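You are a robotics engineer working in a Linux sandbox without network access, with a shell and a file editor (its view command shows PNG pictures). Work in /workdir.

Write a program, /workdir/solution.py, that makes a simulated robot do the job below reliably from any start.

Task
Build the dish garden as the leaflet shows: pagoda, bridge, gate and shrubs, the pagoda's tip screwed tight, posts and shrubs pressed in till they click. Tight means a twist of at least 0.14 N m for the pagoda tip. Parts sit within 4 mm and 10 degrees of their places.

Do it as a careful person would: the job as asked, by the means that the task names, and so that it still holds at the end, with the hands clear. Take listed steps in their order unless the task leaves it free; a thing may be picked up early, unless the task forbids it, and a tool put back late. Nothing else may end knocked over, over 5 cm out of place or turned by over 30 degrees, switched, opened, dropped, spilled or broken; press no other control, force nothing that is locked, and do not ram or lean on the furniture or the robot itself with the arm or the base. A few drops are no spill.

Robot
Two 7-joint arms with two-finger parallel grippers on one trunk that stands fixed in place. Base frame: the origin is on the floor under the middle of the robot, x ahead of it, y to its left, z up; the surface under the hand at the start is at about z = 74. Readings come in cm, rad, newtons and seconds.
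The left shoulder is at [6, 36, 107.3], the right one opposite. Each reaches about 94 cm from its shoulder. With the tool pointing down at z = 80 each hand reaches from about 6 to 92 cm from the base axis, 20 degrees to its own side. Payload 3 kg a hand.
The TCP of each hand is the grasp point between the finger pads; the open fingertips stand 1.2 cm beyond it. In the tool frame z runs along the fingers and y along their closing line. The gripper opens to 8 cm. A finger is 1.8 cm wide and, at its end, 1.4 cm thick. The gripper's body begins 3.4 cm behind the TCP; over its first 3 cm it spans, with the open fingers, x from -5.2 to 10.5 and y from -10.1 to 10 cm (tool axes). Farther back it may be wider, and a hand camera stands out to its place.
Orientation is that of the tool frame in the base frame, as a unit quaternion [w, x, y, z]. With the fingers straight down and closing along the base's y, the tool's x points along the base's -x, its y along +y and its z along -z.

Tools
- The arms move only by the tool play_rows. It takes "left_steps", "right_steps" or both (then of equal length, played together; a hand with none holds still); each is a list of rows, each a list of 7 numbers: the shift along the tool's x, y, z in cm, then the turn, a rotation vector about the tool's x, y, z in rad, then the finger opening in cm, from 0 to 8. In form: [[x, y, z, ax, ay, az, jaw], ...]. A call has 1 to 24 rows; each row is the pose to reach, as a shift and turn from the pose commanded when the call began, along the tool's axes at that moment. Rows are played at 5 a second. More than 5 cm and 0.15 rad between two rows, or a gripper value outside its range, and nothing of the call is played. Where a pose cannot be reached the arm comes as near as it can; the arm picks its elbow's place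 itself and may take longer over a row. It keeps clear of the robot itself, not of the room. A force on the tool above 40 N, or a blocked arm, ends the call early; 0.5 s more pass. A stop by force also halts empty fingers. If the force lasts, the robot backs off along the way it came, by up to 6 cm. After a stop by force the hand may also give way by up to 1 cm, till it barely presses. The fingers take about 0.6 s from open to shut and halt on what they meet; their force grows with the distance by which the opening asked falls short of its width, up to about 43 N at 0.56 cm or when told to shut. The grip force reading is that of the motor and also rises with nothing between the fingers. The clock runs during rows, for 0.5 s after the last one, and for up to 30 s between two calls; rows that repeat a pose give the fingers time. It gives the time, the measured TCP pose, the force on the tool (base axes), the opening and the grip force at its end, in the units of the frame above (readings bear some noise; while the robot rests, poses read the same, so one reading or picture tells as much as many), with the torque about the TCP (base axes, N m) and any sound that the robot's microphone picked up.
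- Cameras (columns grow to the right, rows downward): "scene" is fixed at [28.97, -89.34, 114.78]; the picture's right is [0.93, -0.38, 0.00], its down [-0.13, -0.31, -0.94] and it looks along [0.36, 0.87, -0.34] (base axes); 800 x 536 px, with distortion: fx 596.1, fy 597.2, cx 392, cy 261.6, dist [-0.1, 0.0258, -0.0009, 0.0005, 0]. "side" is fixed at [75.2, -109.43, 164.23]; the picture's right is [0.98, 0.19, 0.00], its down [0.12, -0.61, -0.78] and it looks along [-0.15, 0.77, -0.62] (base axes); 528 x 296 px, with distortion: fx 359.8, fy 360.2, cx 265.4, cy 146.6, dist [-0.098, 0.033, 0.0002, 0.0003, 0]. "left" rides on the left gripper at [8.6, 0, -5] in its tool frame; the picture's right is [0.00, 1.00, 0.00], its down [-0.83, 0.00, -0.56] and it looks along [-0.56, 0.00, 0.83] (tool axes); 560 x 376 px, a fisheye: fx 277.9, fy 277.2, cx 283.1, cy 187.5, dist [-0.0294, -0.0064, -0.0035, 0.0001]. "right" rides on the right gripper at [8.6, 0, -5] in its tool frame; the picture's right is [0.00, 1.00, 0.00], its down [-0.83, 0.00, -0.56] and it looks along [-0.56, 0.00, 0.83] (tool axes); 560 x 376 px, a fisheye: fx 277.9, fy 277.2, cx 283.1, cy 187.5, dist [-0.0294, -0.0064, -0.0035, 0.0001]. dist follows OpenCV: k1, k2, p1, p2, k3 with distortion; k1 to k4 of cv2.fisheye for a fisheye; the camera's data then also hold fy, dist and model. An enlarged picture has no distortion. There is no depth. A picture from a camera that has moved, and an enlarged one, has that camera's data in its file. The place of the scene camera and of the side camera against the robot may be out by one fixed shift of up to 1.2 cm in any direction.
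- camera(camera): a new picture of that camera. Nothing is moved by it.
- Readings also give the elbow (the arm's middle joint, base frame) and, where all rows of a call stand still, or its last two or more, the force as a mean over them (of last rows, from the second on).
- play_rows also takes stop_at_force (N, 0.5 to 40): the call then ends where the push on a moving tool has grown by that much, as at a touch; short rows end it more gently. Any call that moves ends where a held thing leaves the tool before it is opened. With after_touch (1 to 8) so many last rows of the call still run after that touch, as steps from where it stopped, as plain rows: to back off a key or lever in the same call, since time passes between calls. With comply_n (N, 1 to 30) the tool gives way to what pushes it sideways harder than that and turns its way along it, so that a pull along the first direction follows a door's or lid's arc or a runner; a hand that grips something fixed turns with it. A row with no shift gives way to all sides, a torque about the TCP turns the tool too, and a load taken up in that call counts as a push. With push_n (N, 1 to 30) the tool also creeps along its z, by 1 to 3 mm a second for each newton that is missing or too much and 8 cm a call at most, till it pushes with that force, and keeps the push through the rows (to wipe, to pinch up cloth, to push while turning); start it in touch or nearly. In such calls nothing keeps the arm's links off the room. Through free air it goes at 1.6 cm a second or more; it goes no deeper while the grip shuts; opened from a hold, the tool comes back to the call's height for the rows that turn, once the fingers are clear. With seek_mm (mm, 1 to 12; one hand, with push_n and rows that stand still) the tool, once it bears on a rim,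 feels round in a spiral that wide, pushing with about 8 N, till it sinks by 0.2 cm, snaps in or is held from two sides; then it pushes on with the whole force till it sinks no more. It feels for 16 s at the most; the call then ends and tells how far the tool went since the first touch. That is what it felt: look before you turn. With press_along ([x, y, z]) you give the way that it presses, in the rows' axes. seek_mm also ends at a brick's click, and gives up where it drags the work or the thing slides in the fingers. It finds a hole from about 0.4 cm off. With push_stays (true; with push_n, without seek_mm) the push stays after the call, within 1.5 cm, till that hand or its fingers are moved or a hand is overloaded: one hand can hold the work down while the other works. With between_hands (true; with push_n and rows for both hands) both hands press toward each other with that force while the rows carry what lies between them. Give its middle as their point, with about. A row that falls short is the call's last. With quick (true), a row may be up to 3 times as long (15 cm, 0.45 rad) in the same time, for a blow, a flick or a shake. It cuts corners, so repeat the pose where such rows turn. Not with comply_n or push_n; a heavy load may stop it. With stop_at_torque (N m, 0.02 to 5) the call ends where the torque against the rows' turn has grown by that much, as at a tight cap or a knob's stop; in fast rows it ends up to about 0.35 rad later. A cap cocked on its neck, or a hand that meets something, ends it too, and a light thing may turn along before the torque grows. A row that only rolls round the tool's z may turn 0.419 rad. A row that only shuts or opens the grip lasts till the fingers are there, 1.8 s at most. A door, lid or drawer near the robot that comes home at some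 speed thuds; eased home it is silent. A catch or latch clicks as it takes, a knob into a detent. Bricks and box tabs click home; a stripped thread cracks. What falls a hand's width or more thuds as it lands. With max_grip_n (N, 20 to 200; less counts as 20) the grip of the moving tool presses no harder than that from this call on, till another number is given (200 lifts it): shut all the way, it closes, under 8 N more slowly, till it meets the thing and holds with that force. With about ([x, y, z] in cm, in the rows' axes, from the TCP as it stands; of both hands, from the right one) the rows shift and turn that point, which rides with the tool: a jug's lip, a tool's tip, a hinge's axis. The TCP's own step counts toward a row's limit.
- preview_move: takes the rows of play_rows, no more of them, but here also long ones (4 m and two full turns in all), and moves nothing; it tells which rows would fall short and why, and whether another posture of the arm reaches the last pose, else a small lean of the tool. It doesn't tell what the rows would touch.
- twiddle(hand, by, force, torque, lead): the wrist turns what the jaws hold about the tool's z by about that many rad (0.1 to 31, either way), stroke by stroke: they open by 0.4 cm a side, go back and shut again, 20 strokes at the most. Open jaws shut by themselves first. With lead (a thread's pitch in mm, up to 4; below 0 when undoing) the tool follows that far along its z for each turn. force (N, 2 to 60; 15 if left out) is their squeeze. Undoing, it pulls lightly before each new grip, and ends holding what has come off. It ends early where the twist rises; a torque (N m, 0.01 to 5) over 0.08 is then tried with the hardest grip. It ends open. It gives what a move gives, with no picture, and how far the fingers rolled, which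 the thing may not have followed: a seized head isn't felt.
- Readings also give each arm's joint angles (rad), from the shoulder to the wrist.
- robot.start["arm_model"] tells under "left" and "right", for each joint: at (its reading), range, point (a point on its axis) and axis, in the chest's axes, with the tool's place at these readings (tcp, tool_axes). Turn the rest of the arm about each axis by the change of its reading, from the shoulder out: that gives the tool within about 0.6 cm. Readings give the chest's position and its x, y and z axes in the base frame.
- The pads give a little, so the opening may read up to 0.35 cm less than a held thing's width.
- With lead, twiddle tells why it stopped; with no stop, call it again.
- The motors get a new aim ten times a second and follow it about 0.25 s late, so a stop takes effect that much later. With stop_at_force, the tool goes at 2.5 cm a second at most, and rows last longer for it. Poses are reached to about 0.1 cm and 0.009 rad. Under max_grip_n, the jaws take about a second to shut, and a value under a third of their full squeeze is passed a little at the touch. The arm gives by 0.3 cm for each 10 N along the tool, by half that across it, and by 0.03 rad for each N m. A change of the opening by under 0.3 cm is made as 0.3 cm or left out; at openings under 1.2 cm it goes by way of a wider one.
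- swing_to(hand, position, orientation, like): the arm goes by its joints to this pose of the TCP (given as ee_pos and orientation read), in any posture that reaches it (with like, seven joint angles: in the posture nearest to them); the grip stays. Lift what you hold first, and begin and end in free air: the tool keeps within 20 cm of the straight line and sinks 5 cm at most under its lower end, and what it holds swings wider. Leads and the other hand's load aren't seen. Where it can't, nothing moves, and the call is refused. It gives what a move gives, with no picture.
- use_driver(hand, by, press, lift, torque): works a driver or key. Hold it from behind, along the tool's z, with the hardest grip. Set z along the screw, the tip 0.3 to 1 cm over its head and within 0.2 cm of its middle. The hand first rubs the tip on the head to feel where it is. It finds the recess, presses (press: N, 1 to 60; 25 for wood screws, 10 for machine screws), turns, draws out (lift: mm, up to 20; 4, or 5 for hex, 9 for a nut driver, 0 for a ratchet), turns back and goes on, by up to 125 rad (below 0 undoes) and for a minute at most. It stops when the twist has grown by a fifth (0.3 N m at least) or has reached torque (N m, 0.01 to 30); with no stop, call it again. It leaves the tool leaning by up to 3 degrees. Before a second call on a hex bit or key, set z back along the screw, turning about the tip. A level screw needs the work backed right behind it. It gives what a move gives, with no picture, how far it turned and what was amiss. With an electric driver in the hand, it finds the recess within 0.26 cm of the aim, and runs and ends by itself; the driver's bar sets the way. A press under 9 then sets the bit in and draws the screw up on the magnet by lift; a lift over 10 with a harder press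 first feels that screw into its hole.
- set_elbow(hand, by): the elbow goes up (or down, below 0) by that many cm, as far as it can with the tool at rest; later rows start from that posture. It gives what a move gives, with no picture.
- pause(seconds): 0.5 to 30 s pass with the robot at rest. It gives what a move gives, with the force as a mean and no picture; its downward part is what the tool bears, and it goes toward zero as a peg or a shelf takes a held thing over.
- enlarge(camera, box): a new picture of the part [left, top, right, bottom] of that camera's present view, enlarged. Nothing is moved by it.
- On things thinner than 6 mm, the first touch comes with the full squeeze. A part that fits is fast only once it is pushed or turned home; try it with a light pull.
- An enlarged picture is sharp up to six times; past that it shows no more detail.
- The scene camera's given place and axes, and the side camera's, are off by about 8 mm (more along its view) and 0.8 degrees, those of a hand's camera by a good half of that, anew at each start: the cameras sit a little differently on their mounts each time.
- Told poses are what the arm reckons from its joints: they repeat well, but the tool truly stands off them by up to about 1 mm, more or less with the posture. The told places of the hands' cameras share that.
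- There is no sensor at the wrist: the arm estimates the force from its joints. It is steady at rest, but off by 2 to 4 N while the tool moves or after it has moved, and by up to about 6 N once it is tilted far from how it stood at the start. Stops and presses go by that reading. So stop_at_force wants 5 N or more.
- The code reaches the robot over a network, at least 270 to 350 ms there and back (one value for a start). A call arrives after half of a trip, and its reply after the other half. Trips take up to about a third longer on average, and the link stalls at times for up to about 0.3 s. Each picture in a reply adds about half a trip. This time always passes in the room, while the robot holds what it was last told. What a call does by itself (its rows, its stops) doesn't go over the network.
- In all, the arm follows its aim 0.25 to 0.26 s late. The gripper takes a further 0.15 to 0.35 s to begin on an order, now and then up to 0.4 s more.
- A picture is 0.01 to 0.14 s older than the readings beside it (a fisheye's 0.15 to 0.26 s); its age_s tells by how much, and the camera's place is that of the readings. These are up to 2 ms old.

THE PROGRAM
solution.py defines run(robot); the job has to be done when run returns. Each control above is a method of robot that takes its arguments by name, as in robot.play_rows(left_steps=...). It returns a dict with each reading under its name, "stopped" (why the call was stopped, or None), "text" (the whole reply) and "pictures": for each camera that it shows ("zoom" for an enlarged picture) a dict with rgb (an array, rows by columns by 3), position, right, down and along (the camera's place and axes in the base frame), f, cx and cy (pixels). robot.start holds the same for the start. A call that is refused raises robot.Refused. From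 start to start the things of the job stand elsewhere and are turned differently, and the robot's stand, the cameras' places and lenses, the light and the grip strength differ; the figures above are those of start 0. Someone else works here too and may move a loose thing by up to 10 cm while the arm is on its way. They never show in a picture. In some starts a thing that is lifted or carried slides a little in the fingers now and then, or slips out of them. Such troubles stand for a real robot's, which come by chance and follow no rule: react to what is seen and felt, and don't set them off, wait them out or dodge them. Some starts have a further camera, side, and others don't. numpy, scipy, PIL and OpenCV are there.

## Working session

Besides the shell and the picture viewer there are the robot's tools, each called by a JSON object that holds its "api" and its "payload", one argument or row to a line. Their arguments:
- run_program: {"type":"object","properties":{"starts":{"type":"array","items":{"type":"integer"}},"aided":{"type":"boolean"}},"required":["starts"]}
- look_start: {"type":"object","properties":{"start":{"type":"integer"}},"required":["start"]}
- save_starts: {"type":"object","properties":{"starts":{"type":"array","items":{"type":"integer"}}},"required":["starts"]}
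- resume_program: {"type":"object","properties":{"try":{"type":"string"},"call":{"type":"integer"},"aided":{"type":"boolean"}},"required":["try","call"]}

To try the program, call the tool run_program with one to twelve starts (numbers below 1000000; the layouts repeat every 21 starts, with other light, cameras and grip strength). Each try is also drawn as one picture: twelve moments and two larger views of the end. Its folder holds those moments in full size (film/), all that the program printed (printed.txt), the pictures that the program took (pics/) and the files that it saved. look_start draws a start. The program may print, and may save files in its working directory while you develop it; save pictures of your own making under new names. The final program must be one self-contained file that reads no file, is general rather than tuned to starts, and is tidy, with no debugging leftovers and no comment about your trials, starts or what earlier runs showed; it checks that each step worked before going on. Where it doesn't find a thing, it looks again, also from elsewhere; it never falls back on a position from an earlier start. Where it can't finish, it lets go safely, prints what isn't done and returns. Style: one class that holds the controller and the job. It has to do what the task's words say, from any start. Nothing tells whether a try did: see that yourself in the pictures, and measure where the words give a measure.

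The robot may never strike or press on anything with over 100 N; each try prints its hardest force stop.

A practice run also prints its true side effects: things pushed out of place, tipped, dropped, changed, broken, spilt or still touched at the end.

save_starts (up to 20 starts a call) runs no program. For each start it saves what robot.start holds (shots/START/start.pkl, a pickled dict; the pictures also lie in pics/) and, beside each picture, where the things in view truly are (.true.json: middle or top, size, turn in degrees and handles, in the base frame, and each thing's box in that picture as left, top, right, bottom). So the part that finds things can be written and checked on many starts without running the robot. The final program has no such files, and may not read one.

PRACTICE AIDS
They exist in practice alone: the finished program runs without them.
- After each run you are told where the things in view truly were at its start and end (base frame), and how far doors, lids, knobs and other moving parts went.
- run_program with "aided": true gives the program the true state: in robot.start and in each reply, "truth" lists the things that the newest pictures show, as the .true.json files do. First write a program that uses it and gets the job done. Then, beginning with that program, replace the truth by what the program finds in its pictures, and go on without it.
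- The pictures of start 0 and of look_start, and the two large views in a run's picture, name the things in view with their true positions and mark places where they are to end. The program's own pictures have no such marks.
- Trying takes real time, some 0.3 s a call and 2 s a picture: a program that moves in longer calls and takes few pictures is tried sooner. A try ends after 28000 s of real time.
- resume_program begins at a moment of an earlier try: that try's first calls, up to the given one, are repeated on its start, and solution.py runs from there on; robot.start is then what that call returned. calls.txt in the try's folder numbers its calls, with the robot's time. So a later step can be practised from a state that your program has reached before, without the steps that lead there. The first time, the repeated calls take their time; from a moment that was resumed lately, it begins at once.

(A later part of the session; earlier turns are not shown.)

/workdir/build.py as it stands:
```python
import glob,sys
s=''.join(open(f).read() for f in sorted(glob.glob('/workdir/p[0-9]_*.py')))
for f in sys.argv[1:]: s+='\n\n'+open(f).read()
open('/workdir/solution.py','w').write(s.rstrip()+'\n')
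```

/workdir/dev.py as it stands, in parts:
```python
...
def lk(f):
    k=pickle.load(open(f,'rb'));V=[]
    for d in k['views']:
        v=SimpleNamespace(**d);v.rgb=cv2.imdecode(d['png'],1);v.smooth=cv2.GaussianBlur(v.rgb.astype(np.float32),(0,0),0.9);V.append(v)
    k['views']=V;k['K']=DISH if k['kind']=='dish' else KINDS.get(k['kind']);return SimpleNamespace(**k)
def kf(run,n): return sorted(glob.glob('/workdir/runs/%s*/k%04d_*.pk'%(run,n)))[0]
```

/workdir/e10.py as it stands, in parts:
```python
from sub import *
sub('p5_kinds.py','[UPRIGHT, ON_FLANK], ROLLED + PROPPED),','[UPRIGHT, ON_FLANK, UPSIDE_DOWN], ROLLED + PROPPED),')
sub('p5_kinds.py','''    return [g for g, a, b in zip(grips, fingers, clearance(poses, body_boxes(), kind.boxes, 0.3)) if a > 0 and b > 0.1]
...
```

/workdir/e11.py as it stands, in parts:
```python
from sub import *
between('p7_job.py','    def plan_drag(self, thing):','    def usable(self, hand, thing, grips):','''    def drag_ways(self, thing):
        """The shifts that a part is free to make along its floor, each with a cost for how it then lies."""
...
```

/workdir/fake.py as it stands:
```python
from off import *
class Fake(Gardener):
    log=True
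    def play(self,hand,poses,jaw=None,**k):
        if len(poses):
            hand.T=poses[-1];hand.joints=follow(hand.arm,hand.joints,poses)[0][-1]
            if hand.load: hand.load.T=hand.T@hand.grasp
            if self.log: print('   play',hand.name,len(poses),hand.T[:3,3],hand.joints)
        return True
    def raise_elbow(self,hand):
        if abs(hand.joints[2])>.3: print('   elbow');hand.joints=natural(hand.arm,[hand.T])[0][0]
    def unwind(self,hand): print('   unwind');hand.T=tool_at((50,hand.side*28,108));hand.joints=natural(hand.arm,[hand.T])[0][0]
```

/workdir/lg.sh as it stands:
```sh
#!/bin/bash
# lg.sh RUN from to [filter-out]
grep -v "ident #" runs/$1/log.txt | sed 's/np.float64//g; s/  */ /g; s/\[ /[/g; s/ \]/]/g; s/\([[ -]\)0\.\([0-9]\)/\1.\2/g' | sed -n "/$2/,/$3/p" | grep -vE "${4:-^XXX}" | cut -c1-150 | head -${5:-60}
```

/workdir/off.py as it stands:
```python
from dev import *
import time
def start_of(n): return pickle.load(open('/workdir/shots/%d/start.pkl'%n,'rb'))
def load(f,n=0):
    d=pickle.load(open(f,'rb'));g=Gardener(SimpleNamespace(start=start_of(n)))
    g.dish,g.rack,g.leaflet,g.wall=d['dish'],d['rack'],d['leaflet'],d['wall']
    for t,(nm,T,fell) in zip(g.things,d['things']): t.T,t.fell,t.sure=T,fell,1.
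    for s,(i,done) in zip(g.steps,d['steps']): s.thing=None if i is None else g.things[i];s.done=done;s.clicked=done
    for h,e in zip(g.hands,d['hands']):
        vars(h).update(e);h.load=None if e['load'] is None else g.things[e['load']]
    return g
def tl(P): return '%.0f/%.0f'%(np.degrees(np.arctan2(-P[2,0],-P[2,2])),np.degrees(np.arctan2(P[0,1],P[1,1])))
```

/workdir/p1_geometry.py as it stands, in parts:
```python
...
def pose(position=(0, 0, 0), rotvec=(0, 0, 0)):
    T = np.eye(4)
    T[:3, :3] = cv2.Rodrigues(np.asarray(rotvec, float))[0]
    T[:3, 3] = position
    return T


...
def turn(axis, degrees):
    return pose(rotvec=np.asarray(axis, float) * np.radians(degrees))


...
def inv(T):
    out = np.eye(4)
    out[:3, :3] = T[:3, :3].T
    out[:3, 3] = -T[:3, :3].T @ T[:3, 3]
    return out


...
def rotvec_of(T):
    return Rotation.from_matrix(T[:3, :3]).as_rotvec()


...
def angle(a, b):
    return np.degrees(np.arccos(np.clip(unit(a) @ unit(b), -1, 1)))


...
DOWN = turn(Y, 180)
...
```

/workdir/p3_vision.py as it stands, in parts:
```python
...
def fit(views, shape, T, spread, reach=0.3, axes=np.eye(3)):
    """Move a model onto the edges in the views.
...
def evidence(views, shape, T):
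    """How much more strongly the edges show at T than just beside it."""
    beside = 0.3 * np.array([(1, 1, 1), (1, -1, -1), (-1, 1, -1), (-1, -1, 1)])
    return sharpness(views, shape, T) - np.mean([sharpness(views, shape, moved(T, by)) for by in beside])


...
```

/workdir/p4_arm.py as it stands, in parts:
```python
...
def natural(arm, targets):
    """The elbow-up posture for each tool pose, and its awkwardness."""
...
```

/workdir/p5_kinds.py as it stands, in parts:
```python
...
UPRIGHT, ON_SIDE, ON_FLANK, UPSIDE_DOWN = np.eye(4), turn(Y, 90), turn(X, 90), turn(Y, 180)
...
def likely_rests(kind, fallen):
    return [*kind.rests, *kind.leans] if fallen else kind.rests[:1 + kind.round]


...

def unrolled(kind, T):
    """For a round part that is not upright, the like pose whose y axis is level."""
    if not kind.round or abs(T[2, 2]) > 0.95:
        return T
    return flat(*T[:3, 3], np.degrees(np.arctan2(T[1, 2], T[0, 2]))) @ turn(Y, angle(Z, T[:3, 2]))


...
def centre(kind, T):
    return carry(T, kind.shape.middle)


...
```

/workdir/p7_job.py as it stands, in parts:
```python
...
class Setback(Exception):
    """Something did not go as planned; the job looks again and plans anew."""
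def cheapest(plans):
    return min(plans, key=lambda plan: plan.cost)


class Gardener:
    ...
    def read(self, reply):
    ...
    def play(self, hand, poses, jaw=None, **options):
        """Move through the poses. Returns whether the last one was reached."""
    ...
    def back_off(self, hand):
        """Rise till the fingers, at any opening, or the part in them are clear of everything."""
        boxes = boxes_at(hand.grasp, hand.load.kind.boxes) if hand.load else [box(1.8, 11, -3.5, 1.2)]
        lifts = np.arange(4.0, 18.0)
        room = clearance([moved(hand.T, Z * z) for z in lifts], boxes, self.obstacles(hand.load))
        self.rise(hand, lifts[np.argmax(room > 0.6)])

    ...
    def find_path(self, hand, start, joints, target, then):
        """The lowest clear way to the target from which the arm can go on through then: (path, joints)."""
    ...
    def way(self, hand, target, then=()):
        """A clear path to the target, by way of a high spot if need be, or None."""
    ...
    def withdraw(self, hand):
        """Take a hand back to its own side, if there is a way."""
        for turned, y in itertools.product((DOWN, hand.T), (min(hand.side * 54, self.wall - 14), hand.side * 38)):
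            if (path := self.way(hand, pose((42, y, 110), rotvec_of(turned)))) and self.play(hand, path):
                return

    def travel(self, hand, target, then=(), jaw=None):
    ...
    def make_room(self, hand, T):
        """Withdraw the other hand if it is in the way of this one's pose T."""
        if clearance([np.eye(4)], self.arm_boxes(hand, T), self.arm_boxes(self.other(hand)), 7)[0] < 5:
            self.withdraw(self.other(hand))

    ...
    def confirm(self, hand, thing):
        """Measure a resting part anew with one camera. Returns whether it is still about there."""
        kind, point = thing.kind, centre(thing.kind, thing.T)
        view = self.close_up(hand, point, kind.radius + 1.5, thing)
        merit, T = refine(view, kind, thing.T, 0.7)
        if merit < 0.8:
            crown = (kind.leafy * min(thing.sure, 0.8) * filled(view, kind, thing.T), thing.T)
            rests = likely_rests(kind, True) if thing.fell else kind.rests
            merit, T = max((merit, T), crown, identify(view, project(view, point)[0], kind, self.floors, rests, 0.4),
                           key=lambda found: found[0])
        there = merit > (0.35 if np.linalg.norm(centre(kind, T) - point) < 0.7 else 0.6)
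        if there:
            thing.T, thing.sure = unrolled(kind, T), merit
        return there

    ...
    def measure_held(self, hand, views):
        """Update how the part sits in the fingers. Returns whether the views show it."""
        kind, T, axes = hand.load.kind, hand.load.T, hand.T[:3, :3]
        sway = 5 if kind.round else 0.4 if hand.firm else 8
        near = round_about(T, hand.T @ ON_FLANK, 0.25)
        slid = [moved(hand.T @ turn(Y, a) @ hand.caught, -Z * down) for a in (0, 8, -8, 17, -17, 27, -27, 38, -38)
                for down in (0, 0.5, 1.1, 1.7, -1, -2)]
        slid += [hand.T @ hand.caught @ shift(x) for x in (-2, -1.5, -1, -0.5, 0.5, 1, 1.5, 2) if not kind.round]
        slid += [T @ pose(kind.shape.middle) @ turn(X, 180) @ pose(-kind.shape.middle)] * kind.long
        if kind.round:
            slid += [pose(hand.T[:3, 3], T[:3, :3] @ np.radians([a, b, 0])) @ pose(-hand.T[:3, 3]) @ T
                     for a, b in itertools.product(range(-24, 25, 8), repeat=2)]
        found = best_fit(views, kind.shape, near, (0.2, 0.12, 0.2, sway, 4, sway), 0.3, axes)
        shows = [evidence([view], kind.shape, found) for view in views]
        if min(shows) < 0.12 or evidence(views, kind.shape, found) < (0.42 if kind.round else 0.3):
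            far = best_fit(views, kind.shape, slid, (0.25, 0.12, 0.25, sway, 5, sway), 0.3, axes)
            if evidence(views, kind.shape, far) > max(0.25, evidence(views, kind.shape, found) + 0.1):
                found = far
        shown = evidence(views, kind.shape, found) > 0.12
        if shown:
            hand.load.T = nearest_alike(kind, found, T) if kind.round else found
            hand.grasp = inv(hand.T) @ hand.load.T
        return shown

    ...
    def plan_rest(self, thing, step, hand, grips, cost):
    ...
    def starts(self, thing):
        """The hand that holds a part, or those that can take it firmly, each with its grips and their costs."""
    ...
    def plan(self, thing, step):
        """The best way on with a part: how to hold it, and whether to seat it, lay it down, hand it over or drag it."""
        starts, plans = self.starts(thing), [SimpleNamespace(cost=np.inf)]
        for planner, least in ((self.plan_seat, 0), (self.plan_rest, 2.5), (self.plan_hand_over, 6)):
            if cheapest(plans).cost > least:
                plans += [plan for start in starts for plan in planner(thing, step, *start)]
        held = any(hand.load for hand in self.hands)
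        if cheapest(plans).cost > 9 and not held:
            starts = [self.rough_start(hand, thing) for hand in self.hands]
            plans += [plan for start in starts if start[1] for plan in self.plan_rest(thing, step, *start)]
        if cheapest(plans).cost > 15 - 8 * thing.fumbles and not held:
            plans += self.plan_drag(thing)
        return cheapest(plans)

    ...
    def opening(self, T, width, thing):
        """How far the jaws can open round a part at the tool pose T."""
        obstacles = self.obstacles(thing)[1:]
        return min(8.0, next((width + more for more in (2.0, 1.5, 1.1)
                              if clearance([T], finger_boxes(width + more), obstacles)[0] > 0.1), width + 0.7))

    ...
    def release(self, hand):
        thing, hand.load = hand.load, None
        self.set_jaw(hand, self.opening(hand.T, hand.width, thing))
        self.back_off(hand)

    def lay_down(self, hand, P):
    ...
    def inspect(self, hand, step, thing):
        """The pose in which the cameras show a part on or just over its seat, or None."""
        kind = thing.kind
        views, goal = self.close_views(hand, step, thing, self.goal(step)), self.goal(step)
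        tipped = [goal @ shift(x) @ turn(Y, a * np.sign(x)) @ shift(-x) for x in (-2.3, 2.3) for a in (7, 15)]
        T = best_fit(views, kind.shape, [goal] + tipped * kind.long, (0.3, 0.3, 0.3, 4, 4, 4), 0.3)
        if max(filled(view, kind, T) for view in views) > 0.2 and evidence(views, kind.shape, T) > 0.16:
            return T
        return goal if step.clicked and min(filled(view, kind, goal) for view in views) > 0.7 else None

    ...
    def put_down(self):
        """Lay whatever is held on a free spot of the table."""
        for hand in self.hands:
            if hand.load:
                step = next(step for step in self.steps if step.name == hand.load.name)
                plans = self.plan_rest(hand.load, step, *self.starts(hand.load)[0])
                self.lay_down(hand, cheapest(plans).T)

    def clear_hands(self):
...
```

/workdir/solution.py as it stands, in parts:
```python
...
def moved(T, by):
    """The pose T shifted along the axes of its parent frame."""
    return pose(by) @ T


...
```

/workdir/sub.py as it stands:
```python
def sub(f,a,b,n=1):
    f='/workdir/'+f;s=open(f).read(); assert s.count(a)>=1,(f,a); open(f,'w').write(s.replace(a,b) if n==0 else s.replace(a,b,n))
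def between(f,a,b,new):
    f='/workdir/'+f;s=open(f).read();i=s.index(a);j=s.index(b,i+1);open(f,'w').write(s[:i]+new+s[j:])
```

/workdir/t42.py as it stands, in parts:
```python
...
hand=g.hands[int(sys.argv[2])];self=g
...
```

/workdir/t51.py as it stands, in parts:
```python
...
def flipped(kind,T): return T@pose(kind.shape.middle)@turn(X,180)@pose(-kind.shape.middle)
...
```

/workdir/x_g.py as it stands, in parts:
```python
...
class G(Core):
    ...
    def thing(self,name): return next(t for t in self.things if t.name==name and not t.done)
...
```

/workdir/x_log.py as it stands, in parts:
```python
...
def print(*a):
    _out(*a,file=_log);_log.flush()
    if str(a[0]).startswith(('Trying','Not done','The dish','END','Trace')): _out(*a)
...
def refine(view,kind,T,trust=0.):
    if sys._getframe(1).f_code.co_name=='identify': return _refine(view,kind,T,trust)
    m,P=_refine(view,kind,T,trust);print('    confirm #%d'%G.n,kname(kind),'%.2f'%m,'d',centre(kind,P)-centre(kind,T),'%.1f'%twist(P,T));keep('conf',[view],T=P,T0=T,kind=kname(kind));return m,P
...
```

```bash
cd /workdir && sed -i "/^g=load/d" t51.py && python3 t51.py; ls runs/048_start137 | grep '^s' | tr '\n' ' ' | cut -c1-600
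```

```text
lean 0.624633035218222 0.19578399583773612 [ 68.397 -10.047  78.518] 0.8459367752075195
324 plain 0.48 [67.43  -9.85  84.121] 140 1.9s
324 flip 0.65 [68.058 -9.87  83.005] 6 2.5s
329 plain 0.21 [51.783 -0.443 99.766] 106 5.5s
329 flip 0.28 [52.101 -0.463 99.96 ] 76 5.0s
335 plain 0.07 [ 51.575  -1.491 100.562] 74 3.4s
335 flip 0.49 [51.92  -0.162 99.932] 75 2.3s
340 plain 0.19 [79.919 -2.    82.387] 8 6.4s
340 flip 0.80 [79.93  -1.858 80.724] 167 5.0s
351 0.69 0.20 [79.923 -1.965 78.449] 172.725569107773
374 0.52 0.17 [79.925 -1.935 78.448] 173.15635403367256
393 0.66 0.15 [79.938 -1.951 78.446] 172.83204499838328
397 0.58 0.21 [79.939 -1.935 78.439] 173.26056341792807
s0000_adv.pk s0025_adv.pk s0062_parts.pk s0070_adv.pk s0084_adv.pk s0086_adv.pk s0094_adv.pk s0101_adv.pk s0108_adv.pk s0110_adv.pk s0113_parts.pk s0120_adv.pk s0134_adv.pk s0136_adv.pk s0143_adv.pk s0156_adv.pk s0158_adv.pk s0165_adv.pk s0177_adv.pk s0179_adv.pk s0187_adv.pk s0190_adv.pk s0193_parts.pk s0200_adv.pk s0210_adv.pk s0212_adv.pk s0220_adv.pk s0232_adv.pk s0234_adv.pk s0243_adv.pk s0245_adv.pk s0249_parts.pk s0257_adv.pk s0278_adv.pk s0294_adv.pk s0297_adv.pk s0300_parts.pk s0307_adv.pk s0310_adv.pk s0313_parts.pk s0315_adv.pk s0324_adv.pk s0335_adv.pk s0349_adv.pk s0351_adv.pk s03
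```

```bash
cd /workdir && cat > t53.py <<'E'
from off import *
run='048_start137'
k=lk(kf(run,315));v=k.views[0];K=k.K
print(centre(K,k.T0),refine(v,K,k.T0,.7)[0])
for sp in ((0.5, 0.5, 0.02, 0.3, 0.3, 8),(0.5, 0.5, 0.2, 3, 3, 8),(.6,.6,.6,12,12,12)):
  for reach in (.3,.8):
    T,s=fit([v],K.shape,k.T0,sp,reach);print(sp,reach,'%.2f %.2f'%(s,evidence([v],K.shape,T)),centre(K,T),'%.1f'%angle(T[:3,2],Z),rotvec_of(inv(k.T0)@T)*57)
k=lk(kf(run,313));v=k.views[0]
for sp in ((0.5, 0.5, 0.02, 0.3, 0.3, 8),(0.5, 0.5, 0.2, 3, 3, 8),(.6,.6,.6,12,12,12)):
  for reach in (.3,.8):
    T,s=fit([v],K.shape,k.T,sp,reach);print(sp,reach,'%.2f %.2f'%(s,evidence([v],K.shape,T)),centre(K,T),'%.1f'%angle(T[:3,2],Z))
E
python3 t53.py; grep -n "ident #31[0-9]" runs/048_start137/log.txt
```

```text
[68.225 -9.987 78.501] 0.5066284089501584
(0.5, 0.5, 0.02, 0.3, 0.3, 8) 0.3 0.70 0.17 [ 68.233 -10.024  78.502] 0.0 [-0.004 -0.031  0.328]
(0.5, 0.5, 0.02, 0.3, 0.3, 8) 0.8 0.72 0.17 [ 68.232 -10.023  78.502] 0.0 [-0.    -0.035  0.341]
(0.5, 0.5, 0.2, 3, 3, 8) 0.3 0.96 0.54 [68.14  -9.974 78.71 ] 0.6 [ 0.059 -0.594 -0.035]
(0.5, 0.5, 0.2, 3, 3, 8) 0.8 0.93 0.49 [68.133 -9.971 78.681] 1.3 [-0.018 -1.256 -0.009]
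(0.6, 0.6, 0.6, 12, 12, 12) 0.3 0.98 0.58 [68.088 -9.959 78.773] 0.2 [ 0.013 -0.222 -0.05 ]
(0.6, 0.6, 0.6, 12, 12, 12) 0.8 0.98 0.58 [68.087 -9.958 78.759] 0.5 [-0.084 -0.491 -0.02 ]
(0.5, 0.5, 0.02, 0.3, 0.3, 8) 0.3 0.98 0.71 [68.225 -9.987 78.501] 0.0
(0.5, 0.5, 0.02, 0.3, 0.3, 8) 0.8 0.99 0.71 [68.223 -9.986 78.501] 0.0
(0.5, 0.5, 0.2, 3, 3, 8) 0.3 0.99 0.71 [68.215 -9.989 78.547] 0.4
(0.5, 0.5, 0.2, 3, 3, 8) 0.8 0.98 0.71 [68.215 -9.99  78.548] 0.3
(0.6, 0.6, 0.6, 12, 12, 12) 0.3 0.99 0.72 [ 68.199 -10.013  78.681] 1.0
(0.6, 0.6, 0.6, 12, 12, 12) 0.8 0.99 0.73 [ 68.198 -10.012  78.677] 0.9
189:    ident #313 deck 0.99 [68.22 -9.99 78.5 ] tilt 0
```

```bash
cd /workdir && mkdir -p old/c11 && cp p[0-9]_*.py x_log.py old/c11/ && cat sub.py && python3 - <<'E'
from sub import *
sub('p5_kinds.py','''def unrolled(kind, T):''','''def flipped(kind, poses):
    """The poses upside down, if the part is one that can be mistaken that way."""
    over = pose(kind.shape.middle) @ turn(X, 180) @ pose(-kind.shape.middle)
    return [T @ over for T in poses if kind.long and kind.rests[-1] is UPSIDE_DOWN]


def unrolled(kind, T):''')
sub('p7_job.py','''        slid += [T @ pose(kind.shape.middle) @ turn(X, 180) @ pose(-kind.shape.middle)] * kind.long
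''','''        slid += flipped(kind, slid)
''')
sub('p7_job.py','''(0.42 if kind.round else 0.3):''','''(0.42 if kind.round or kind.colour == "wood" else 0.3):''')
sub('p7_job.py','''[goal] + tipped * kind.long, (0.3''','''[goal] + tipped * kind.long + flipped(kind, [goal]), (0.3''')
sub('p7_job.py','''            rests = likely_rests(kind, True) if thing.fell else kind.rests
''','''            rests = likely_rests(kind, True) if thing.fell else kind.rests
            if thing.fell:
                askew = fit([view], kind.shape, thing.T, (0.5, 0.5, 0.3, 4, 4, 8))[0]
                merit, T = max((merit, T), refine(view, kind, askew, 0.7), key=lambda found: found[0])
''')
E
tail -30 runs/048_start137/log.txt | cut -c1-170
```

```text
def sub(f,a,b,n=1):
    f='/workdir/'+f;s=open(f).read(); assert s.count(a)>=1,(f,a); open(f,'w').write(s.replace(a,b) if n==0 else s.replace(a,b,n))
def between(f,a,b,new):
    f='/workdir/'+f;s=open(f).read();i=s.index(a);j=s.index(b,i+1);open(f,'w').write(s[:i]+new+s[j:])
    reg r 0.17 [ 0.05 -0.02  0.03] | l 0.28 [-0.    0.   -0.01] ang 79
    check #518 False ev 0.11 fill 0.55 0.39 [-0.01  0.05  0.24] 5.3
    withdraw left 0
    TURN AHEAD right [ 50.05 -28.03 108.02] [ 0.17 -0.31  0.01  2.38  0.01  1.07  0.17]
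    UNWIND right [ 51.93 -19.97 105.96] [ 0.2  -0.28  0.15  2.48 -0.08  0.69  0.41]
      #521 r [ 50.04 -28.02 108.08] F [-0.1  0.5  0. ] w 0.0 |  | 
Trying again: the right hand did not get to its place.
    reg r 0.17 [ 0.06 -0.04  0.03] | l 0.30 [-0.    0.   -0.01] ang 79
    check #523 False ev 0.11 fill 0.54 0.42 [-0.01  0.04  0.23] 5.3
    withdraw left 0
    TURN AHEAD right [ 50.04 -28.02 108.08] [ 0.16 -0.31  0.02  2.38  0.01  1.07  0.18]
    UNWIND right [ 51.95 -19.98 105.87] [ 0.2  -0.28  0.15  2.48 -0.07  0.7   0.4 ]
      #526 r [ 49.96 -28.03 108.02] F [ 0.6 -2.3 -0.8] w 0.0 |  | 
Trying again: the right hand did not get to its place.
    reg r 0.17 [ 0.06 -0.03  0.04] | l 0.29 [-0.   -0.   -0.01] ang 79
    check #528 False ev 0.10 fill 0.46 0.52 [ 0.12 -0.34  0.47] 11.7
    withdraw left 0
    TURN AHEAD right [ 49.96 -28.03 108.02] [ 0.16 -0.31  0.02  2.38  0.01  1.07  0.17]
    UNWIND right [ 52.03 -19.96 105.98] [ 0.4  -0.24 -0.12  2.41  0.24  0.82 -1.09]
      #531 r [ 50.   -27.99 108.02] F [ 1.3 -1.2 -0.1] w 0.0 |  | 
Trying again: the right hand did not get to its place.
    reg r 0.18 [ 0.08 -0.02  0.06] | l 0.28 [ 0.   -0.   -0.01] ang 79
    check #533 False ev 0.12 fill 0.51 0.52 [ 0.12 -0.39  0.47] 11.2
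    withdraw left 0
    TURN AHEAD right [ 50.   -27.99 108.02] [ 0.15 -0.31  0.03  2.38  0.01  1.07  0.17]
    UNWIND right [ 51.99 -19.99 106.02] [ 0.4  -0.24 -0.11  2.42  0.25  0.82 -1.09]
      #536 r [ 49.99 -28.04 107.96] F [ 0.   0.  -0.2] w 0.0 |  | 
Trying again: the right hand did not get to its place.
Trace debug abort at deck
END t 1479.8 calls 536 real 2351
```

```bash
cd /workdir && ls runs/048_start137 | grep '^s0[45]' | tr '\n' ' '; cat t42.py; ./lg.sh 048_start137 "check #49[0-9]" "check #518" "TRUTH" 30
```

```text
s0410_adv.pk s0421_adv.pk s0433_adv.pk s0444_adv.pk s0448_adv.pk s0459_adv.pk s0463_adv.pk s0468_adv.pk s0473_adv.pk s0475_adv.pk s0506_adv.pk s0511_adv.pk s0516_adv.pk s0521_adv.pk s0526_adv.pk s0531_adv.pk s0536_adv.pk from fake import *
g=load(sys.argv[1]);g.__class__=Fake
hand=g.hands[int(sys.argv[2])];self=g
target=tool_at((42,hand.side*38,110));start=hand.T;joints=hand.joints;then=()
other = self.arm_boxes(self.other(hand))
obstacles = self.obstacles(hand.load) + [(B, half, margin + 1.5) for B, half, margin in other]
boxes = body_boxes() + finger_boxes(hand.width if hand.load else max(hand.jaw, hand.width))
limit = natural(hand.arm, [[target, *then][-1]])[1][0] + 0.7
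ends = clearance([start, target], boxes, obstacles);print('ends',ends,limit)
for i,o in enumerate(obstacles):
    c=clearance([start],boxes,[o])[0]
    if c<2: print(i,o[0][:3,3],o[1],c,[round(float(clearance([moved(start,Z*z)],boxes,[o])[0]),2) for z in (1,2,3,5,8,12)])
low, top = sorted((start[2, 3], target[2, 3]))
for z in [low, (low + top) / 2, top] + [top + h for h in (3, 6, 10, 15, 21, 28) if top + h < 116]:
    A, B = (moved(T, Z * max(0, z - T[2, 3])) for T in (start, target))
    for ease in (1, 0.5, 0.25):
        legs = line(start, A, 3), route(hand.arm, A, B, ease), line(B, target, 3)
        path = [T for leg in legs for T in leg]
        dense = [blend(a, b, s) for a, b in zip([start] + path, path) for s in (1 / 3, 2 / 3, 1)]
        aside = np.array([[np.linalg.norm((T - E)[:2, 3]) + twist(T, E) / 10 for E in (start, target)] for T in dense])
        m=(clearance(dense, boxes, obstacles) - (ends - 0.15 + 0.3 * aside).min(1).clip(max=1.5))
        postures, cost = follow(hand.arm, joints, path + list(then))
        print('%.0f'%z,ease,'clear %.2f at %d'%(m.min(),m.argmin()),'cost',cost.max(),cost[-1],'room',self.arm_room(hand, postures, obstacles).min(),self.arm_room(hand, postures, obstacles).argmin())
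```

```bash
cd /workdir && sed -i 's/^limit = natural/boxes += boxes_at(hand.grasp, hand.load.kind.boxes) if hand.load else []\nlimit = natural/' t42.py && python3 t42.py runs/048_start137/s0516_adv.pk 0 | cut -c1-160; ./lg.sh 048_start137 "check #465" "check #513" "TRUTH" 40
```

```text
ends [1.009 3.   ] 0.7000000004343664
25 [71.21   6.689 88.55 ] [1.8  1.8  0.45] 1.4957669756589562 [1.76, 2.2, 2.36, 3.0, 3.0, 3.0]
27 [71.21   6.688 90.65 ] [1.   1.   0.65] 1.6948776888488244 [1.94, 2.19, 2.44, 3.0, 3.0, 3.0]
28 [71.21   6.687 92.45 ] [0.6  0.6  1.15] 1.5062339282299144 [1.76, 2.01, 2.26, 2.76, 3.0, 3.0]
29 [79.912 -1.571 78.045] [5.   2.5  0.75] 1.9089657827921438 [2.91, 3.0, 3.0, 3.0, 3.0, 3.0]
30 [79.912 -1.571 78.495] [3.  2.5 1.2] 1.0089657827922878 [2.01, 3.0, 3.0, 3.0, 3.0, 3.0]
84 1 clear -4.06 at 9 cost 0.5190458566806075 0.2009117583221903 room -16.534252149496837 15
84 0.5 clear -3.85 at 9 cost 0.8881482463245557 0.2773774722751239 room -21.885138990361057 15
84 0.25 clear -3.51 at 11 cost 1.064892830051702 0.28362995303545446 room -22.287140627948517 19
97 1 clear 0.80 at 20 cost 0.3411692751432792 0.17407372233444093 room -14.399432934439432 18
97 0.5 clear 0.75 at 20 cost 0.47745660522196576 0.23255193834636348 room -18.858863851668303 19
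97 0.25 clear 0.75 at 21 cost 0.5403930802611048 0.23821225889688108 room -19.256591586048728 23
110 1 clear 0.89 at 0 cost inf 0.1459456258924277 room -11.949196303802665 22
110 0.5 clear 0.89 at 0 cost inf 0.19222937102838913 room -15.86205505128548 23
110 0.25 clear 0.89 at 0 cost inf 0.1948589298551191 room -16.06737646787002 27
113 1 clear 0.89 at 0 cost inf 0.09974019302623988 room -7.213406960391183 24
113 0.5 clear 0.89 at 0 cost inf 0.13387599540575623 room -10.812511767017824 25
113 0.25 clear 0.89 at 0 cost inf 0.13677621017803462 room -11.091059457386052 29
 check #465 False ev .15 fill .92 .57 [-0. .04 .54] 13.8
 withdraw left 0
 TURN AHEAD right [69.72 -16.58 93.18] [.21 .41 .06 1.98 .77 .49 -1.43]
 UNWIND right [51.97 -20.07 105.96] [.37 -.28 -.02 2.48 -.15 .69 .45]
 #468 r [49.98 -28.01 107.96] F [-.5 .1 -.4] w .0 | | 
Trying again: the right hand did not get to its place.
 reg r .19 [.05 -.02 .03] | l .30 [-.01 -0. -.01] ang 79
 check #470 False ev .16 fill .63 .54 [-.04 .11 .06] 1.3
 withdraw left 0
 TURN AHEAD right [49.98 -28.01 107.96] [.17 -.31 .01 2.38 0. 1.06 .18]
 UNWIND right [52. -20.02 106.02] [.21 -.28 .14 2.48 -.07 .7 .4]
 #473 r [49.99 -28.03 108.08] F [.1 -.5 -.5] w .0 | | 
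Trying again: the right hand did not get to its place.
 reg r .18 [.05 -.02 .02] | l .30 [-.01 .01 -.01] ang 79
 check #475 True ev .16 fill .67 .57 [-.04 .11 .06] .7
 plan 1.02 left w0.5 17/83 seat 17/82 .0s
 reg l .18 [-.01 -.03 .03] | r .04 [.05 -.02 .01] ang 119
 held #479 True l .66 w .5 d(tool) [-.01 -.02 -.04] [.07 -1.16 -.01]
 lower left 1.49 [.01 .01] calls 2 F [2. -1.4 -1.1]
 reg l .23 [.06 -.24 .29] | r .08 [.05 -.02 .02] ang 117
 held #488 True l .67 w .5 d(tool) [-.03 .01 -.03] [-.05 -.46 .01]
 lower left 1.52 [-.01 .07] calls 2 F [1.1 -.4 -1.7]
 reg l .21 [.05 -.24 .29] | r .05 [.06 -.03 .02] ang 117
 held #497 True l .67 w .5 d(tool) [-.06 -0. -.03] [-.06 -1.1 0.]
 lower left 1.57 [.03 -.03] calls 2 F [3.3 -.8 -.2]
 reg l .17 [.05 -.24 .27] | r .05 [.05 -.02 .02] ang 117
Trying again: the place for the railing does not show where it was.
 reg r .43 [0. .01 .04] | l .28 [-.01 0. -.01] ang 98
 check #508 True ev .17 fill .89 .41 [-.01 .12 .25] 7.0
 withdraw left 0
 TURN AHEAD right [69.57 -16.44 92.93] [.13 .41 .15 1.99 .72 .47 -1.39]
 UNWIND right [51.95 -20.03 105.98] [.29 -.28 .06 2.48 -.11 .69 .43]
 #511 r [49.96 -28.02 107.97] F [.8 -1.5 .7] w .0 | | 
Trying again: the right hand did not get to its place.
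 reg r .16 [.06 -.01 .05] | l .29 [-0. -0. -.01] ang 79
 check #513 False ev .12 fill .50 .54 [.09 -.39 .48] 10.8
```

```bash
cd /workdir && cat > t54.py <<'E'
from fake import *
g=load('runs/048_start137/s0516_adv.pk');g.__class__=Fake
h=g.hands[0];print(h.joints,h.T[:3,3],tl(h.T),g.wall,natural(h.arm,[h.T]))
for x,y,z in ((52,24,104),(44,34,110),(62,30,108),(60,15,100)):
  for nm,R in (('down',DOWN),('own',h.T)):
    print((x,y,z),nm,g.find_path(h,h.T,h.joints,pose((x,y,z),rotvec_of(R)),())[0] is not None)
E
python3 t54.py; cat p4_arm.py | sed -n '1,110p'
```

```text
[ 0.649  1.147 -0.407  0.956  0.689  1.025 -1.29 ] [78.08 -0.61 83.54] 14/82 59.5 (array([[ 0.38 ,  1.1  ,  0.092,  0.986,  0.169,  0.935, -1.111]]), array([0.014]))
(52, 24, 104) down True
(52, 24, 104) own True
(44, 34, 110) down False
(44, 34, 110) own False
(62, 30, 108) down False
(62, 30, 108) own True
(60, 15, 100) down True
(60, 15, 100) own True
# ------------------------------------------------------------------------------------- arms

def make_arm(data, chest):
    points, axes = carry(chest, data["point"]), unit(data["axis"]) @ chest[:3, :3].T
    tool = chest @ frame(data["tcp"], data["tool_axes"])
    cross = np.array([np.cross(np.eye(3), a) for a in axes])
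    low, high = np.array(data["range"]).T
    return SimpleNamespace(points=points, axes=axes, cross=cross, tool=tool, at=np.array(data["at"]),
                           low=low, high=high, shoulder=points[0], sign=np.sign(axes[0, 2]))


def forward(arm, joints):
    """For rows of joint angles: the tool's poses, the joints' axes and a point on each axis."""
    R, p = np.tile(np.eye(3), (len(joints), 1, 1)), np.zeros((len(joints), 3))
    axes, points = [], []
    for k, change in enumerate((joints - arm.at).T[:, :, None, None]):
        axes.append(R @ arm.axes[k])
        points.append(R @ arm.points[k] + p)
        R = R @ (np.eye(3) + np.sin(change) * arm.cross[k] + (1 - np.cos(change)) * (arm.cross[k] @ arm.cross[k]))
        p = points[-1] - R @ arm.points[k]
    T = np.tile(np.eye(4), (len(joints), 1, 1))
    T[:, :3, :3], T[:, :3, 3] = R @ arm.tool[:3, :3], R @ arm.tool[:3, 3] + p
    return T, np.stack(axes, 1), np.stack(points, 1)


def solve(arm, targets, joints, rounds, rest=None):
    """Damped least squares from the given joints. Returns them and how far each pose is missed (cm)."""
    for count in range(rounds + 1):
        T, axes, points = forward(arm, joints)
        error = np.c_[(targets[:, :3, 3] - T[:, :3, 3]) / 100,
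                      Rotation.from_matrix(targets[:, :3, :3] @ T[:, :3, :3].transpose(0, 2, 1)).as_rotvec()]
        if count == rounds:
            return joints, np.linalg.norm(error * np.repeat([100, 30], 3), axis=1)
        pull = 0 * joints if rest is None or count > rounds - 6 else 0.3 * (rest - joints) * [0, 0, 1, 0, 0.5, 0, 0]
        Jt = np.concatenate([np.cross(axes, T[:, None, :3, 3] - points) / 100, axes], 2)
        J = Jt.transpose(0, 2, 1)
        error = error - (J @ pull[..., None])[..., 0]
        step = pull + (Jt @ np.linalg.solve(J @ Jt + 2e-4 * np.eye(6), error[..., None]))[..., 0]
        step /= np.maximum(1, np.abs(step).max(1, keepdims=True) / 0.35)
        joints = np.clip(joints + step, arm.low, arm.high)
        joints[:, 3] = np.maximum(joints[:, 3], 0.5)


def within_reach(arm, poses):
    """A quick test for many tool poses: whether the wrist comes near enough to the shoulder."""
    to_wrist = poses[:, :3, 3] - 21.0 * poses[:, :3, 2] - arm.shoulder
    along = (to_wrist * poses[:, :3, 2]).sum(1)
    return np.hypot(along, np.linalg.norm(np.cross(to_wrist, poses[:, :3, 2]), axis=1) - 8.8) < 71.85


def bearing(arm, point):
    return np.degrees(np.arctan2(point[1] - arm.shoulder[1], point[0] - arm.shoulder[0]))


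def lean_and_spin(arm, T):
    """A tool pose as a lean away from straight down and a spin that lies within the wrist's range."""
    lean = swing(-Z, T[:3, 2])
    middle = bearing(arm, T[:3, 3]) + 45 * arm.sign
    return rotvec_of(lean), middle + (yaw_of(inv(lean) @ T @ inv(DOWN)) - middle + 180) % 360 - 180


def awkwardness(arm, joints, miss):
    """A cost for each posture; inf where it misses its pose or comes near a joint's end."""
    room = np.minimum(joints - arm.low, arm.high - joints)[:, [0, 1, 2, 4, 5, 6]].min(1)
    cost = (2 * np.maximum(0, 0.45 - joints[:, 5]) * (1 + 4 * np.abs(joints[:, 4])) + 0.5 * joints[:, 4] ** 2
            + 2 * np.maximum(0, 0.85 - joints[:, 3]) + 4 * np.maximum(0, 0.35 - room) + 0.5 * joints[:, 2] ** 4)
    return np.where((miss < 0.1) & (room > 0.06) & (np.abs(joints[:, 4]) < 1.9), cost, np.inf)


def natural(arm, targets):
    """The elbow-up posture for each tool pose, and its awkwardness."""
    targets = np.array(targets)
    heading = np.radians([bearing(arm, T[:3, 3]) for T in targets])
    spin = np.radians([lean_and_spin(arm, T)[1] for T in targets])
    rest = np.tile([0, 0.5, 0, 1.8, 0, 0.9, 0], (len(targets), 1))
    rest[:, 0], rest[:, 6] = arm.sign * heading, arm.sign * (heading - spin)
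    joints, miss = solve(arm, targets, np.clip(rest, arm.low, arm.high), 22, rest)
    return joints, awkwardness(arm, joints, miss)


def follow(arm, joints, path):
    """The postures that the arm takes along a path of rows, and their awkwardness."""
    postures, misses = [np.array([joints])], []
    for T in path:
        posture, miss = solve(arm, T[None], postures[-1], 3)
        postures.append(posture)
        misses.append(miss)
    postures = np.concatenate(postures[1:])
    return postures, awkwardness(arm, postures, np.concatenate(misses))


def line(start, end, step=4.0):
    count = int(np.ceil(max(gap(start, end) / step, twist(start, end) / 7, 1e-6)))
    return [blend(start, end, (k + 1) / count) for k in range(count)]


def route(arm, start, end, ease=1.0):
    """Poses from start to end, with the wrist spinning the way round that its range allows.

    With ease under 1 the tool is upright midway, and leans only over that share of the way at each end.
    """
    (lean_a, spin_a), (lean_b, spin_b) = lean_and_spin(arm, start), lean_and_spin(arm, end)
    if twist(start, end) < 25:
        spin_b = spin_a + (spin_b - spin_a + 180) % 360 - 180
    leaning = np.linalg.norm(lean_b - lean_a) if ease == 1 else max(map(np.linalg.norm, (lean_a, lean_b))) / ease
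    count = int(np.ceil(max(gap(start, end) / 4, (leaning + abs(np.radians(spin_b - spin_a))) / 0.13, 1e-6)))
    return [pose(start[:3, 3] + (end[:3, 3] - start[:3, 3]) * s,
                 lean_a * max(0, 1 - s / ease) + lean_b * max(0, 1 - (1 - s) / ease))
            @ turn(Z, spin_a + (spin_b - spin_a) * s) @ DOWN for s in np.arange(1, count + 1) / count]
```

```bash
cd /workdir && python3 - <<'E'
from sub import *
between('p7_job.py','    def withdraw(self, hand):','    def travel(','''    def withdraw(self, hand):
        """Take a hand back to its own side."""
        for remedy in (self.raise_elbow, self.unwind):
            for turned, y in itertools.product((DOWN, hand.T), (min(hand.side * 54, self.wall - 14), hand.side * 38)):
                if (path := self.way(hand, pose((42, y, 110), rotvec_of(turned)))) and self.play(hand, path):
                    return
            remedy(hand)

''')
between('p7_job.py','    def release(self, hand):','    def lay_down(','''    def release(self, hand):
        """Let go and back off. Where the jaws open at a slant, the hand rises as much as the lower finger sinks."""
        thing, hand.load = hand.load, None
        jaw = self.opening(hand.T, hand.width, thing)
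        self.play(hand, [moved(hand.T, Z * abs(hand.T[2, 1]) * (jaw - hand.width) / 2)] * 2, jaw)
        self.back_off(hand)

''')
E
cat mkres.py; python3 mkres.py 048_start137@310,048_start137@335,048_start137@349 "deck,railing" && python3 build.py x_log.py x_res.py && wc -l solution.py
```

```text
# mkres.py RUN@N,RUN@N [steps,to,keep] [extra code on g] : x_res.py with the state of that dump
import sys,base64,zlib
import pickle
b=pickle.dumps([(int(a.split('@')[1]),open('runs/%s/s%04d_adv.pk'%(a.split('@')[0],int(a.split('@')[1])),'rb').read()) for a in sys.argv[1].split(',')])
open('x_res.py','w').write('''

import base64,zlib
STATE=pickle.loads(zlib.decompress(base64.b64decode(%r)))
class Dropper(Logged):
    def __init__(g,robot):
        global make_arm
        n,d=min(((n,pickle.loads(b)) for n,b in STATE),key=lambda e:sum(np.linalg.norm(h['T'][:3,3]-robot.start[k+'_ee_pos']) for h,k in zip(e[1]['hands'],HANDS)));arms=[e['arm'] for e in d['hands']];make_arm=lambda *a:arms.pop(0)
        start=dict(robot.start);start['pictures']={h:robot.camera(camera=h)['pictures'][h] for h in HANDS};start['arm_model']={h:None for h in HANDS}
        start.setdefault('chest position',[0,0,107.3]);start.setdefault('chest axes',np.eye(3))
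        super().__init__(SimpleNamespace(start=start));g.robot=robot;g.n=n+2;g.surveyed=True
        g.dish,g.rack,g.leaflet,g.wall=d['dish'],d['rack'],d['leaflet'],d['wall']
        for t,(nm,T,fell) in zip(g.things,d['things']): t.T,t.fell,t.sure=T,fell,float(T is not None)
        for s,(i,done) in zip(g.steps,d['steps']): s.thing=None if i is None else g.things[i];s.done=done;s.clicked=done;s.hand=g.hands[0];s.tries=int(done)
        for h,e in zip(g.hands,d['hands']):
            vars(h).update({k:v for k,v in e.items() if k not in('T','joints','width')});h.load=None if e['load'] is None else g.things[e['load']]
        for t,last in zip(g.things,d.get('last',())): t.last=last
        if STOP: g.steps=[s for s in g.steps if s.done or s.name in STOP]
        EXTRA(g)
STOP=%r
def EXTRA(g): %s
'''%(base64.b64encode(zlib.compress(b)).decode(),sys.argv[2].split(',') if len(sys.argv)>2 else [],sys.argv[3] if len(sys.argv)>3 else 'pass'))
2326 solution.py
```

```bash
cd /workdir && python3 mkres.py 048_start137@310,048_start137@335,048_start137@349 "deck" "g.steps[7].hand=g.hands[1]" && python3 build.py x_log.py x_res.py
```

```text
(no output)
```

{"api": "resume_program", "payload": {
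  "try": "048_start137",
  "call": 349,
  "aided": true
}}

```text
start 137: the program ran to its end; ended at 1195 s after 78 calls; force stops 0; side effects: none; picture: runs/049_start137/film.png
truly, at the start (base frame, cm): garden dish middle [76.4, -1.1, 82.4], turned 98.0 degrees; pagoda plinth middle [54.9, -43.4, 75.7], turned -153.0 degrees; large roof middle [83.6, -23.9, 75.0], turned -177.0 degrees; large storey middle [80.0, -33.1, 74.9], turned -90.0 degrees; medium roof middle [71.7, -22.4, 74.9], turned -129.0 degrees; small storey middle [64.8, -21.8, 74.8], turned 8.0 degrees; small roof middle [90.1, -34.8, 74.8], turned 37.0 degrees; bridge railing middle [87.8, 33.6, 78.0], turned -91.0 degrees; bridge railing middle [87.7, 22.6, 78.0], turned -91.0 degrees; bridge deck middle [51.7, -22.9, 75.2], turned -130.0 degrees; gate lintel middle [50.1, -10.9, 74.7], turned -42.0 degrees; pagoda tip middle [59.7, -5.0, 75.1], turned -139.0 degrees; gate post middle [80.8, 32.1, 79.2], turned 89.0 degrees; gate post middle [80.7, 26.1, 79.2], turned 89.0 degrees; green shrub middle [83.4, 39.5, 76.3], turned 170.0 degrees; red shrub middle [70.0, 33.7, 75.9], turned 169.0 degrees
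truly, at the end (base frame, cm): garden dish middle [76.3, -1.1, 82.4], turned 98.0 degrees; pagoda plinth middle [71.2, 6.7, 78.9], turned 98.0 degrees; large roof middle [71.2, 6.7, 81.6], turned -82.0 degrees; large storey middle [71.2, 6.7, 83.6], turned -82.0 degrees; medium roof middle [71.2, 6.8, 85.4], turned -172.0 degrees; small storey middle [71.2, 6.7, 87.2], turned -172.0 degrees; small roof middle [71.2, 6.7, 88.8], turned 98.0 degrees; bridge railing middle [87.8, 33.6, 78.0], turned -91.0 degrees; bridge railing middle [87.7, 22.6, 78.0], turned -91.0 degrees; bridge deck middle [79.8, -1.6, 78.4], turned 98.0 degrees; gate lintel middle [50.1, -10.9, 74.7], turned -42.0 degrees; pagoda tip middle [71.2, 6.7, 91.5], turned 78.0 degrees; gate post middle [80.8, 32.1, 79.2], turned 89.0 degrees; gate post middle [80.7, 26.1, 79.2], turned 89.0 degrees; green shrub middle [83.4, 39.5, 76.3], turned 170.0 degrees; red shrub middle [70.0, 33.7, 75.9], turned 169.0 degrees
Trying again: the deck does not sit well.
The dish garden is built.
END t 1194.7 calls 427 real 227
```

```bash
cd /workdir && ./lg.sh 049_start137 "reg" "END" "zzz" 70
```

```text
 reg r .48 [-0. .06 .01] | l .61 [-.03 .01 -.03] ang 58
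 check #353 True ev .33 fill .93 .92 [-.05 .04 -.09] 176.9
 reg r .41 [-.02 .07 -.04] | l .60 [-.02 .01 -.03] ang 78
 check #356 True ev .65 fill .98 .92 [-.02 -.27 -.05] 172.8
 reg r .40 [-.03 .03 .02] | l .61 [-.02 .01 -.02] ang 108
 check #359 True ev .61 fill .89 .92 [-.02 -.27 -.06] 172.9
 withdraw left 1
 reg r .13 [-.04 .04 -.05] | l .54 [-0. 0. .02] ang 45
 check #364 True ev .40 fill .00 .91 [.02 -.11 .06] 173.5
Trying again: the deck does not sit well.
 find_parts #364 []
== #364 t1003 deck plan 11.01 right w5.0 -28/83 hand over 73/-90 [53.76 -.84 100.6] 14.0s
 confirm #366 deck 1.00 d [-.05 -.11 -0.] .3
 TRUTH #370 bridge deck [79.9 -1.8 82.4] 97.0 173
 held #371 True r .83 w 5.0 d(tool) [-.03 -0. .06] [-.03 -.67 .07]
 plan 10.35 right w5.0 -28/83 hand over 72/-90 [53.76 -.88 100.59] 2.1s
 TRUTH #372 bridge deck [55.2 -.4 98.9] 163.0 98
 TRUTH #373 bridge deck [51.9 0. 100.1] 161.0 85
 held #376 True l .48 r .22 w 5.0 d(tool) [.16 -.09 .12] [.13 -5.1 -.06]
 held #382 True l .65 w 5.0 d(tool) [-.15 .11 -.13] [-.03 -5.34 .08]
 plan 3.54 left w5.0 67/90 rest -5/-0 [54.05 2.88 75.64] .8s
 withdraw right 1
 TRUTH #384 bridge deck [56. 2.8 79.1] 180.0 0
 TRUTH #385 bridge deck [56. 2.8 75.9] 180.0 0
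 TRUTH #387 bridge deck [56. 2.9 75.2] 180.0 0
 confirm #389 deck 1.00 d [.05 -.17 0.] .1
== #389 t1099 deck plan .67 right w5.0 -15/0 seat -15/82 .2s
 confirm #393 deck 1.00 d [-.02 .09 0.] .1
 TRUTH #397 bridge deck [56. 2.9 79.3] 180.0 0
 held #398 True r .63 w 5.0 d(tool) [.05 -.02 -.03] [-.03 .32 .01]
 plan 4.58 right w5.0 -15/0 rest -15/-0 [65.03 -35.98 75.56] .8s
 TRUTH #399 bridge deck [65. -36.1 79.] 180.0 0
 TRUTH #400 bridge deck [65. -36. 75.9] -180.0 0
 TRUTH #402 bridge deck [65. -36. 75.2] 180.0 0
 confirm #404 deck 1.00 d [.06 .04 0.] .0
== #404 t1137 deck plan .57 right w5.0 28/-180 seat 28/-98 .2s
 confirm #407 deck .98 d [-.11 -.03 0.] .0
 TRUTH #411 bridge deck [65. -36.1 79.2] -180.0 0
 held #412 True r .80 w 5.0 d(tool) [.07 -.01 -.12] [.1 -.02 -.08]
 plan .64 right w5.0 28/180 seat 28/-98 .0s
 TRUTH #413 bridge deck [79.9 -1.6 80.3] 98.0 1
 reg r .50 [-.01 .02 .02] | l .62 [-.01 0. -.02] ang 140
 held #415 True r .69 l .58 w 5.0 d(tool) [0. .04 -.03] [.1 .32 -.03]
 lower left .03 [-.04 .05] calls 2 F [-.7 -2.1 -1.3]
 TRUTH #422 bridge deck [79.8 -1.6 78.4] 98.0 0
 reg r .40 [.01 .03 .04] | l .62 [-0. 0. -.01] ang 119
 check #425 True ev .50 fill .92 .86 [-.07 -.01 -.03] .0
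 withdraw left 1
 withdraw right 1
The dish garden is built.
END t 1194.7 calls 427 real 227
```

{"api": "resume_program", "payload": {
  "try": "048_start137",
  "call": 310,
  "aided": true
}}

```text
start 137: the program ran to its end; ended at 885 s after 24 calls; force stops 0; side effects: none; picture: runs/050_start137/film.png
truly, at the start (base frame, cm): garden dish middle [76.4, -1.1, 82.4], turned 98.0 degrees; pagoda plinth middle [54.9, -43.4, 75.7], turned -153.0 degrees; large roof middle [83.6, -23.9, 75.0], turned -177.0 degrees; large storey middle [80.0, -33.1, 74.9], turned -90.0 degrees; medium roof middle [71.7, -22.4, 74.9], turned -129.0 degrees; small storey middle [64.8, -21.8, 74.8], turned 8.0 degrees; small roof middle [90.1, -34.8, 74.8], turned 37.0 degrees; bridge railing middle [87.8, 33.6, 78.0], turned -91.0 degrees; bridge railing middle [87.7, 22.6, 78.0], turned -91.0 degrees; bridge deck middle [51.7, -22.9, 75.2], turned -130.0 degrees; gate lintel middle [50.1, -10.9, 74.7], turned -42.0 degrees; pagoda tip middle [59.7, -5.0, 75.1], turned -139.0 degrees; gate post middle [80.8, 32.1, 79.2], turned 89.0 degrees; gate post middle [80.7, 26.1, 79.2], turned 89.0 degrees; green shrub middle [83.4, 39.5, 76.3], turned 170.0 degrees; red shrub middle [70.0, 33.7, 75.9], turned 169.0 degrees
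truly, at the end (base frame, cm): garden dish middle [76.3, -1.1, 82.4], turned 98.0 degrees; pagoda plinth middle [71.2, 6.7, 78.9], turned 98.0 degrees; large roof middle [71.2, 6.7, 81.6], turned -82.0 degrees; large storey middle [71.2, 6.7, 83.6], turned -82.0 degrees; medium roof middle [71.2, 6.8, 85.4], turned -172.0 degrees; small storey middle [71.2, 6.7, 87.2], turned -172.0 degrees; small roof middle [71.2, 6.7, 88.8], turned 98.0 degrees; bridge railing middle [87.8, 33.6, 78.0], turned -91.0 degrees; bridge railing middle [87.7, 22.6, 78.0], turned -91.0 degrees; bridge deck middle [79.9, -1.5, 78.4], turned -82.0 degrees; gate lintel middle [50.1, -10.9, 74.7], turned -42.0 degrees; pagoda tip middle [71.2, 6.7, 91.5], turned 78.0 degrees; gate post middle [80.8, 32.1, 79.2], turned 89.0 degrees; gate post middle [80.7, 26.1, 79.2], turned 89.0 degrees; green shrub middle [83.4, 39.5, 76.3], turned 170.0 degrees; red shrub middle [70.0, 33.7, 75.9], turned 169.0 degrees
The dish garden is built.
END t 884.6 calls 334 real 83
```

```bash
cd /workdir && python3 - <<'E'
from sub import *
sub('p7_job.py','''    return min(plans, key=lambda plan: plan.cost)
''','''    return min(plans, key=lambda plan: plan.cost, default=SimpleNamespace(cost=np.inf))
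''')
sub('p7_job.py','''        starts, plans = self.starts(thing), [SimpleNamespace(cost=np.inf)]
''','''        starts, plans = self.starts(thing), []
''')
sub('p7_job.py','''                plans = self.plan_rest(hand.load, step, *self.starts(hand.load)[0])
                self.lay_down(hand, cheapest(plans).T)
''','''                plan = cheapest(self.plan_rest(hand.load, step, *self.starts(hand.load)[0]))
                if not np.isfinite(plan.cost):
                    raise Setback(f"there is no room to lay down the {step.name}")
                self.make_room(hand, plan.T)
                self.lay_down(hand, plan.T)
''')
E
python3 build.py x_log.py && python3 -c "
import ast;ast.parse(open('solution.py').read())"
```

```text
(no output)
```

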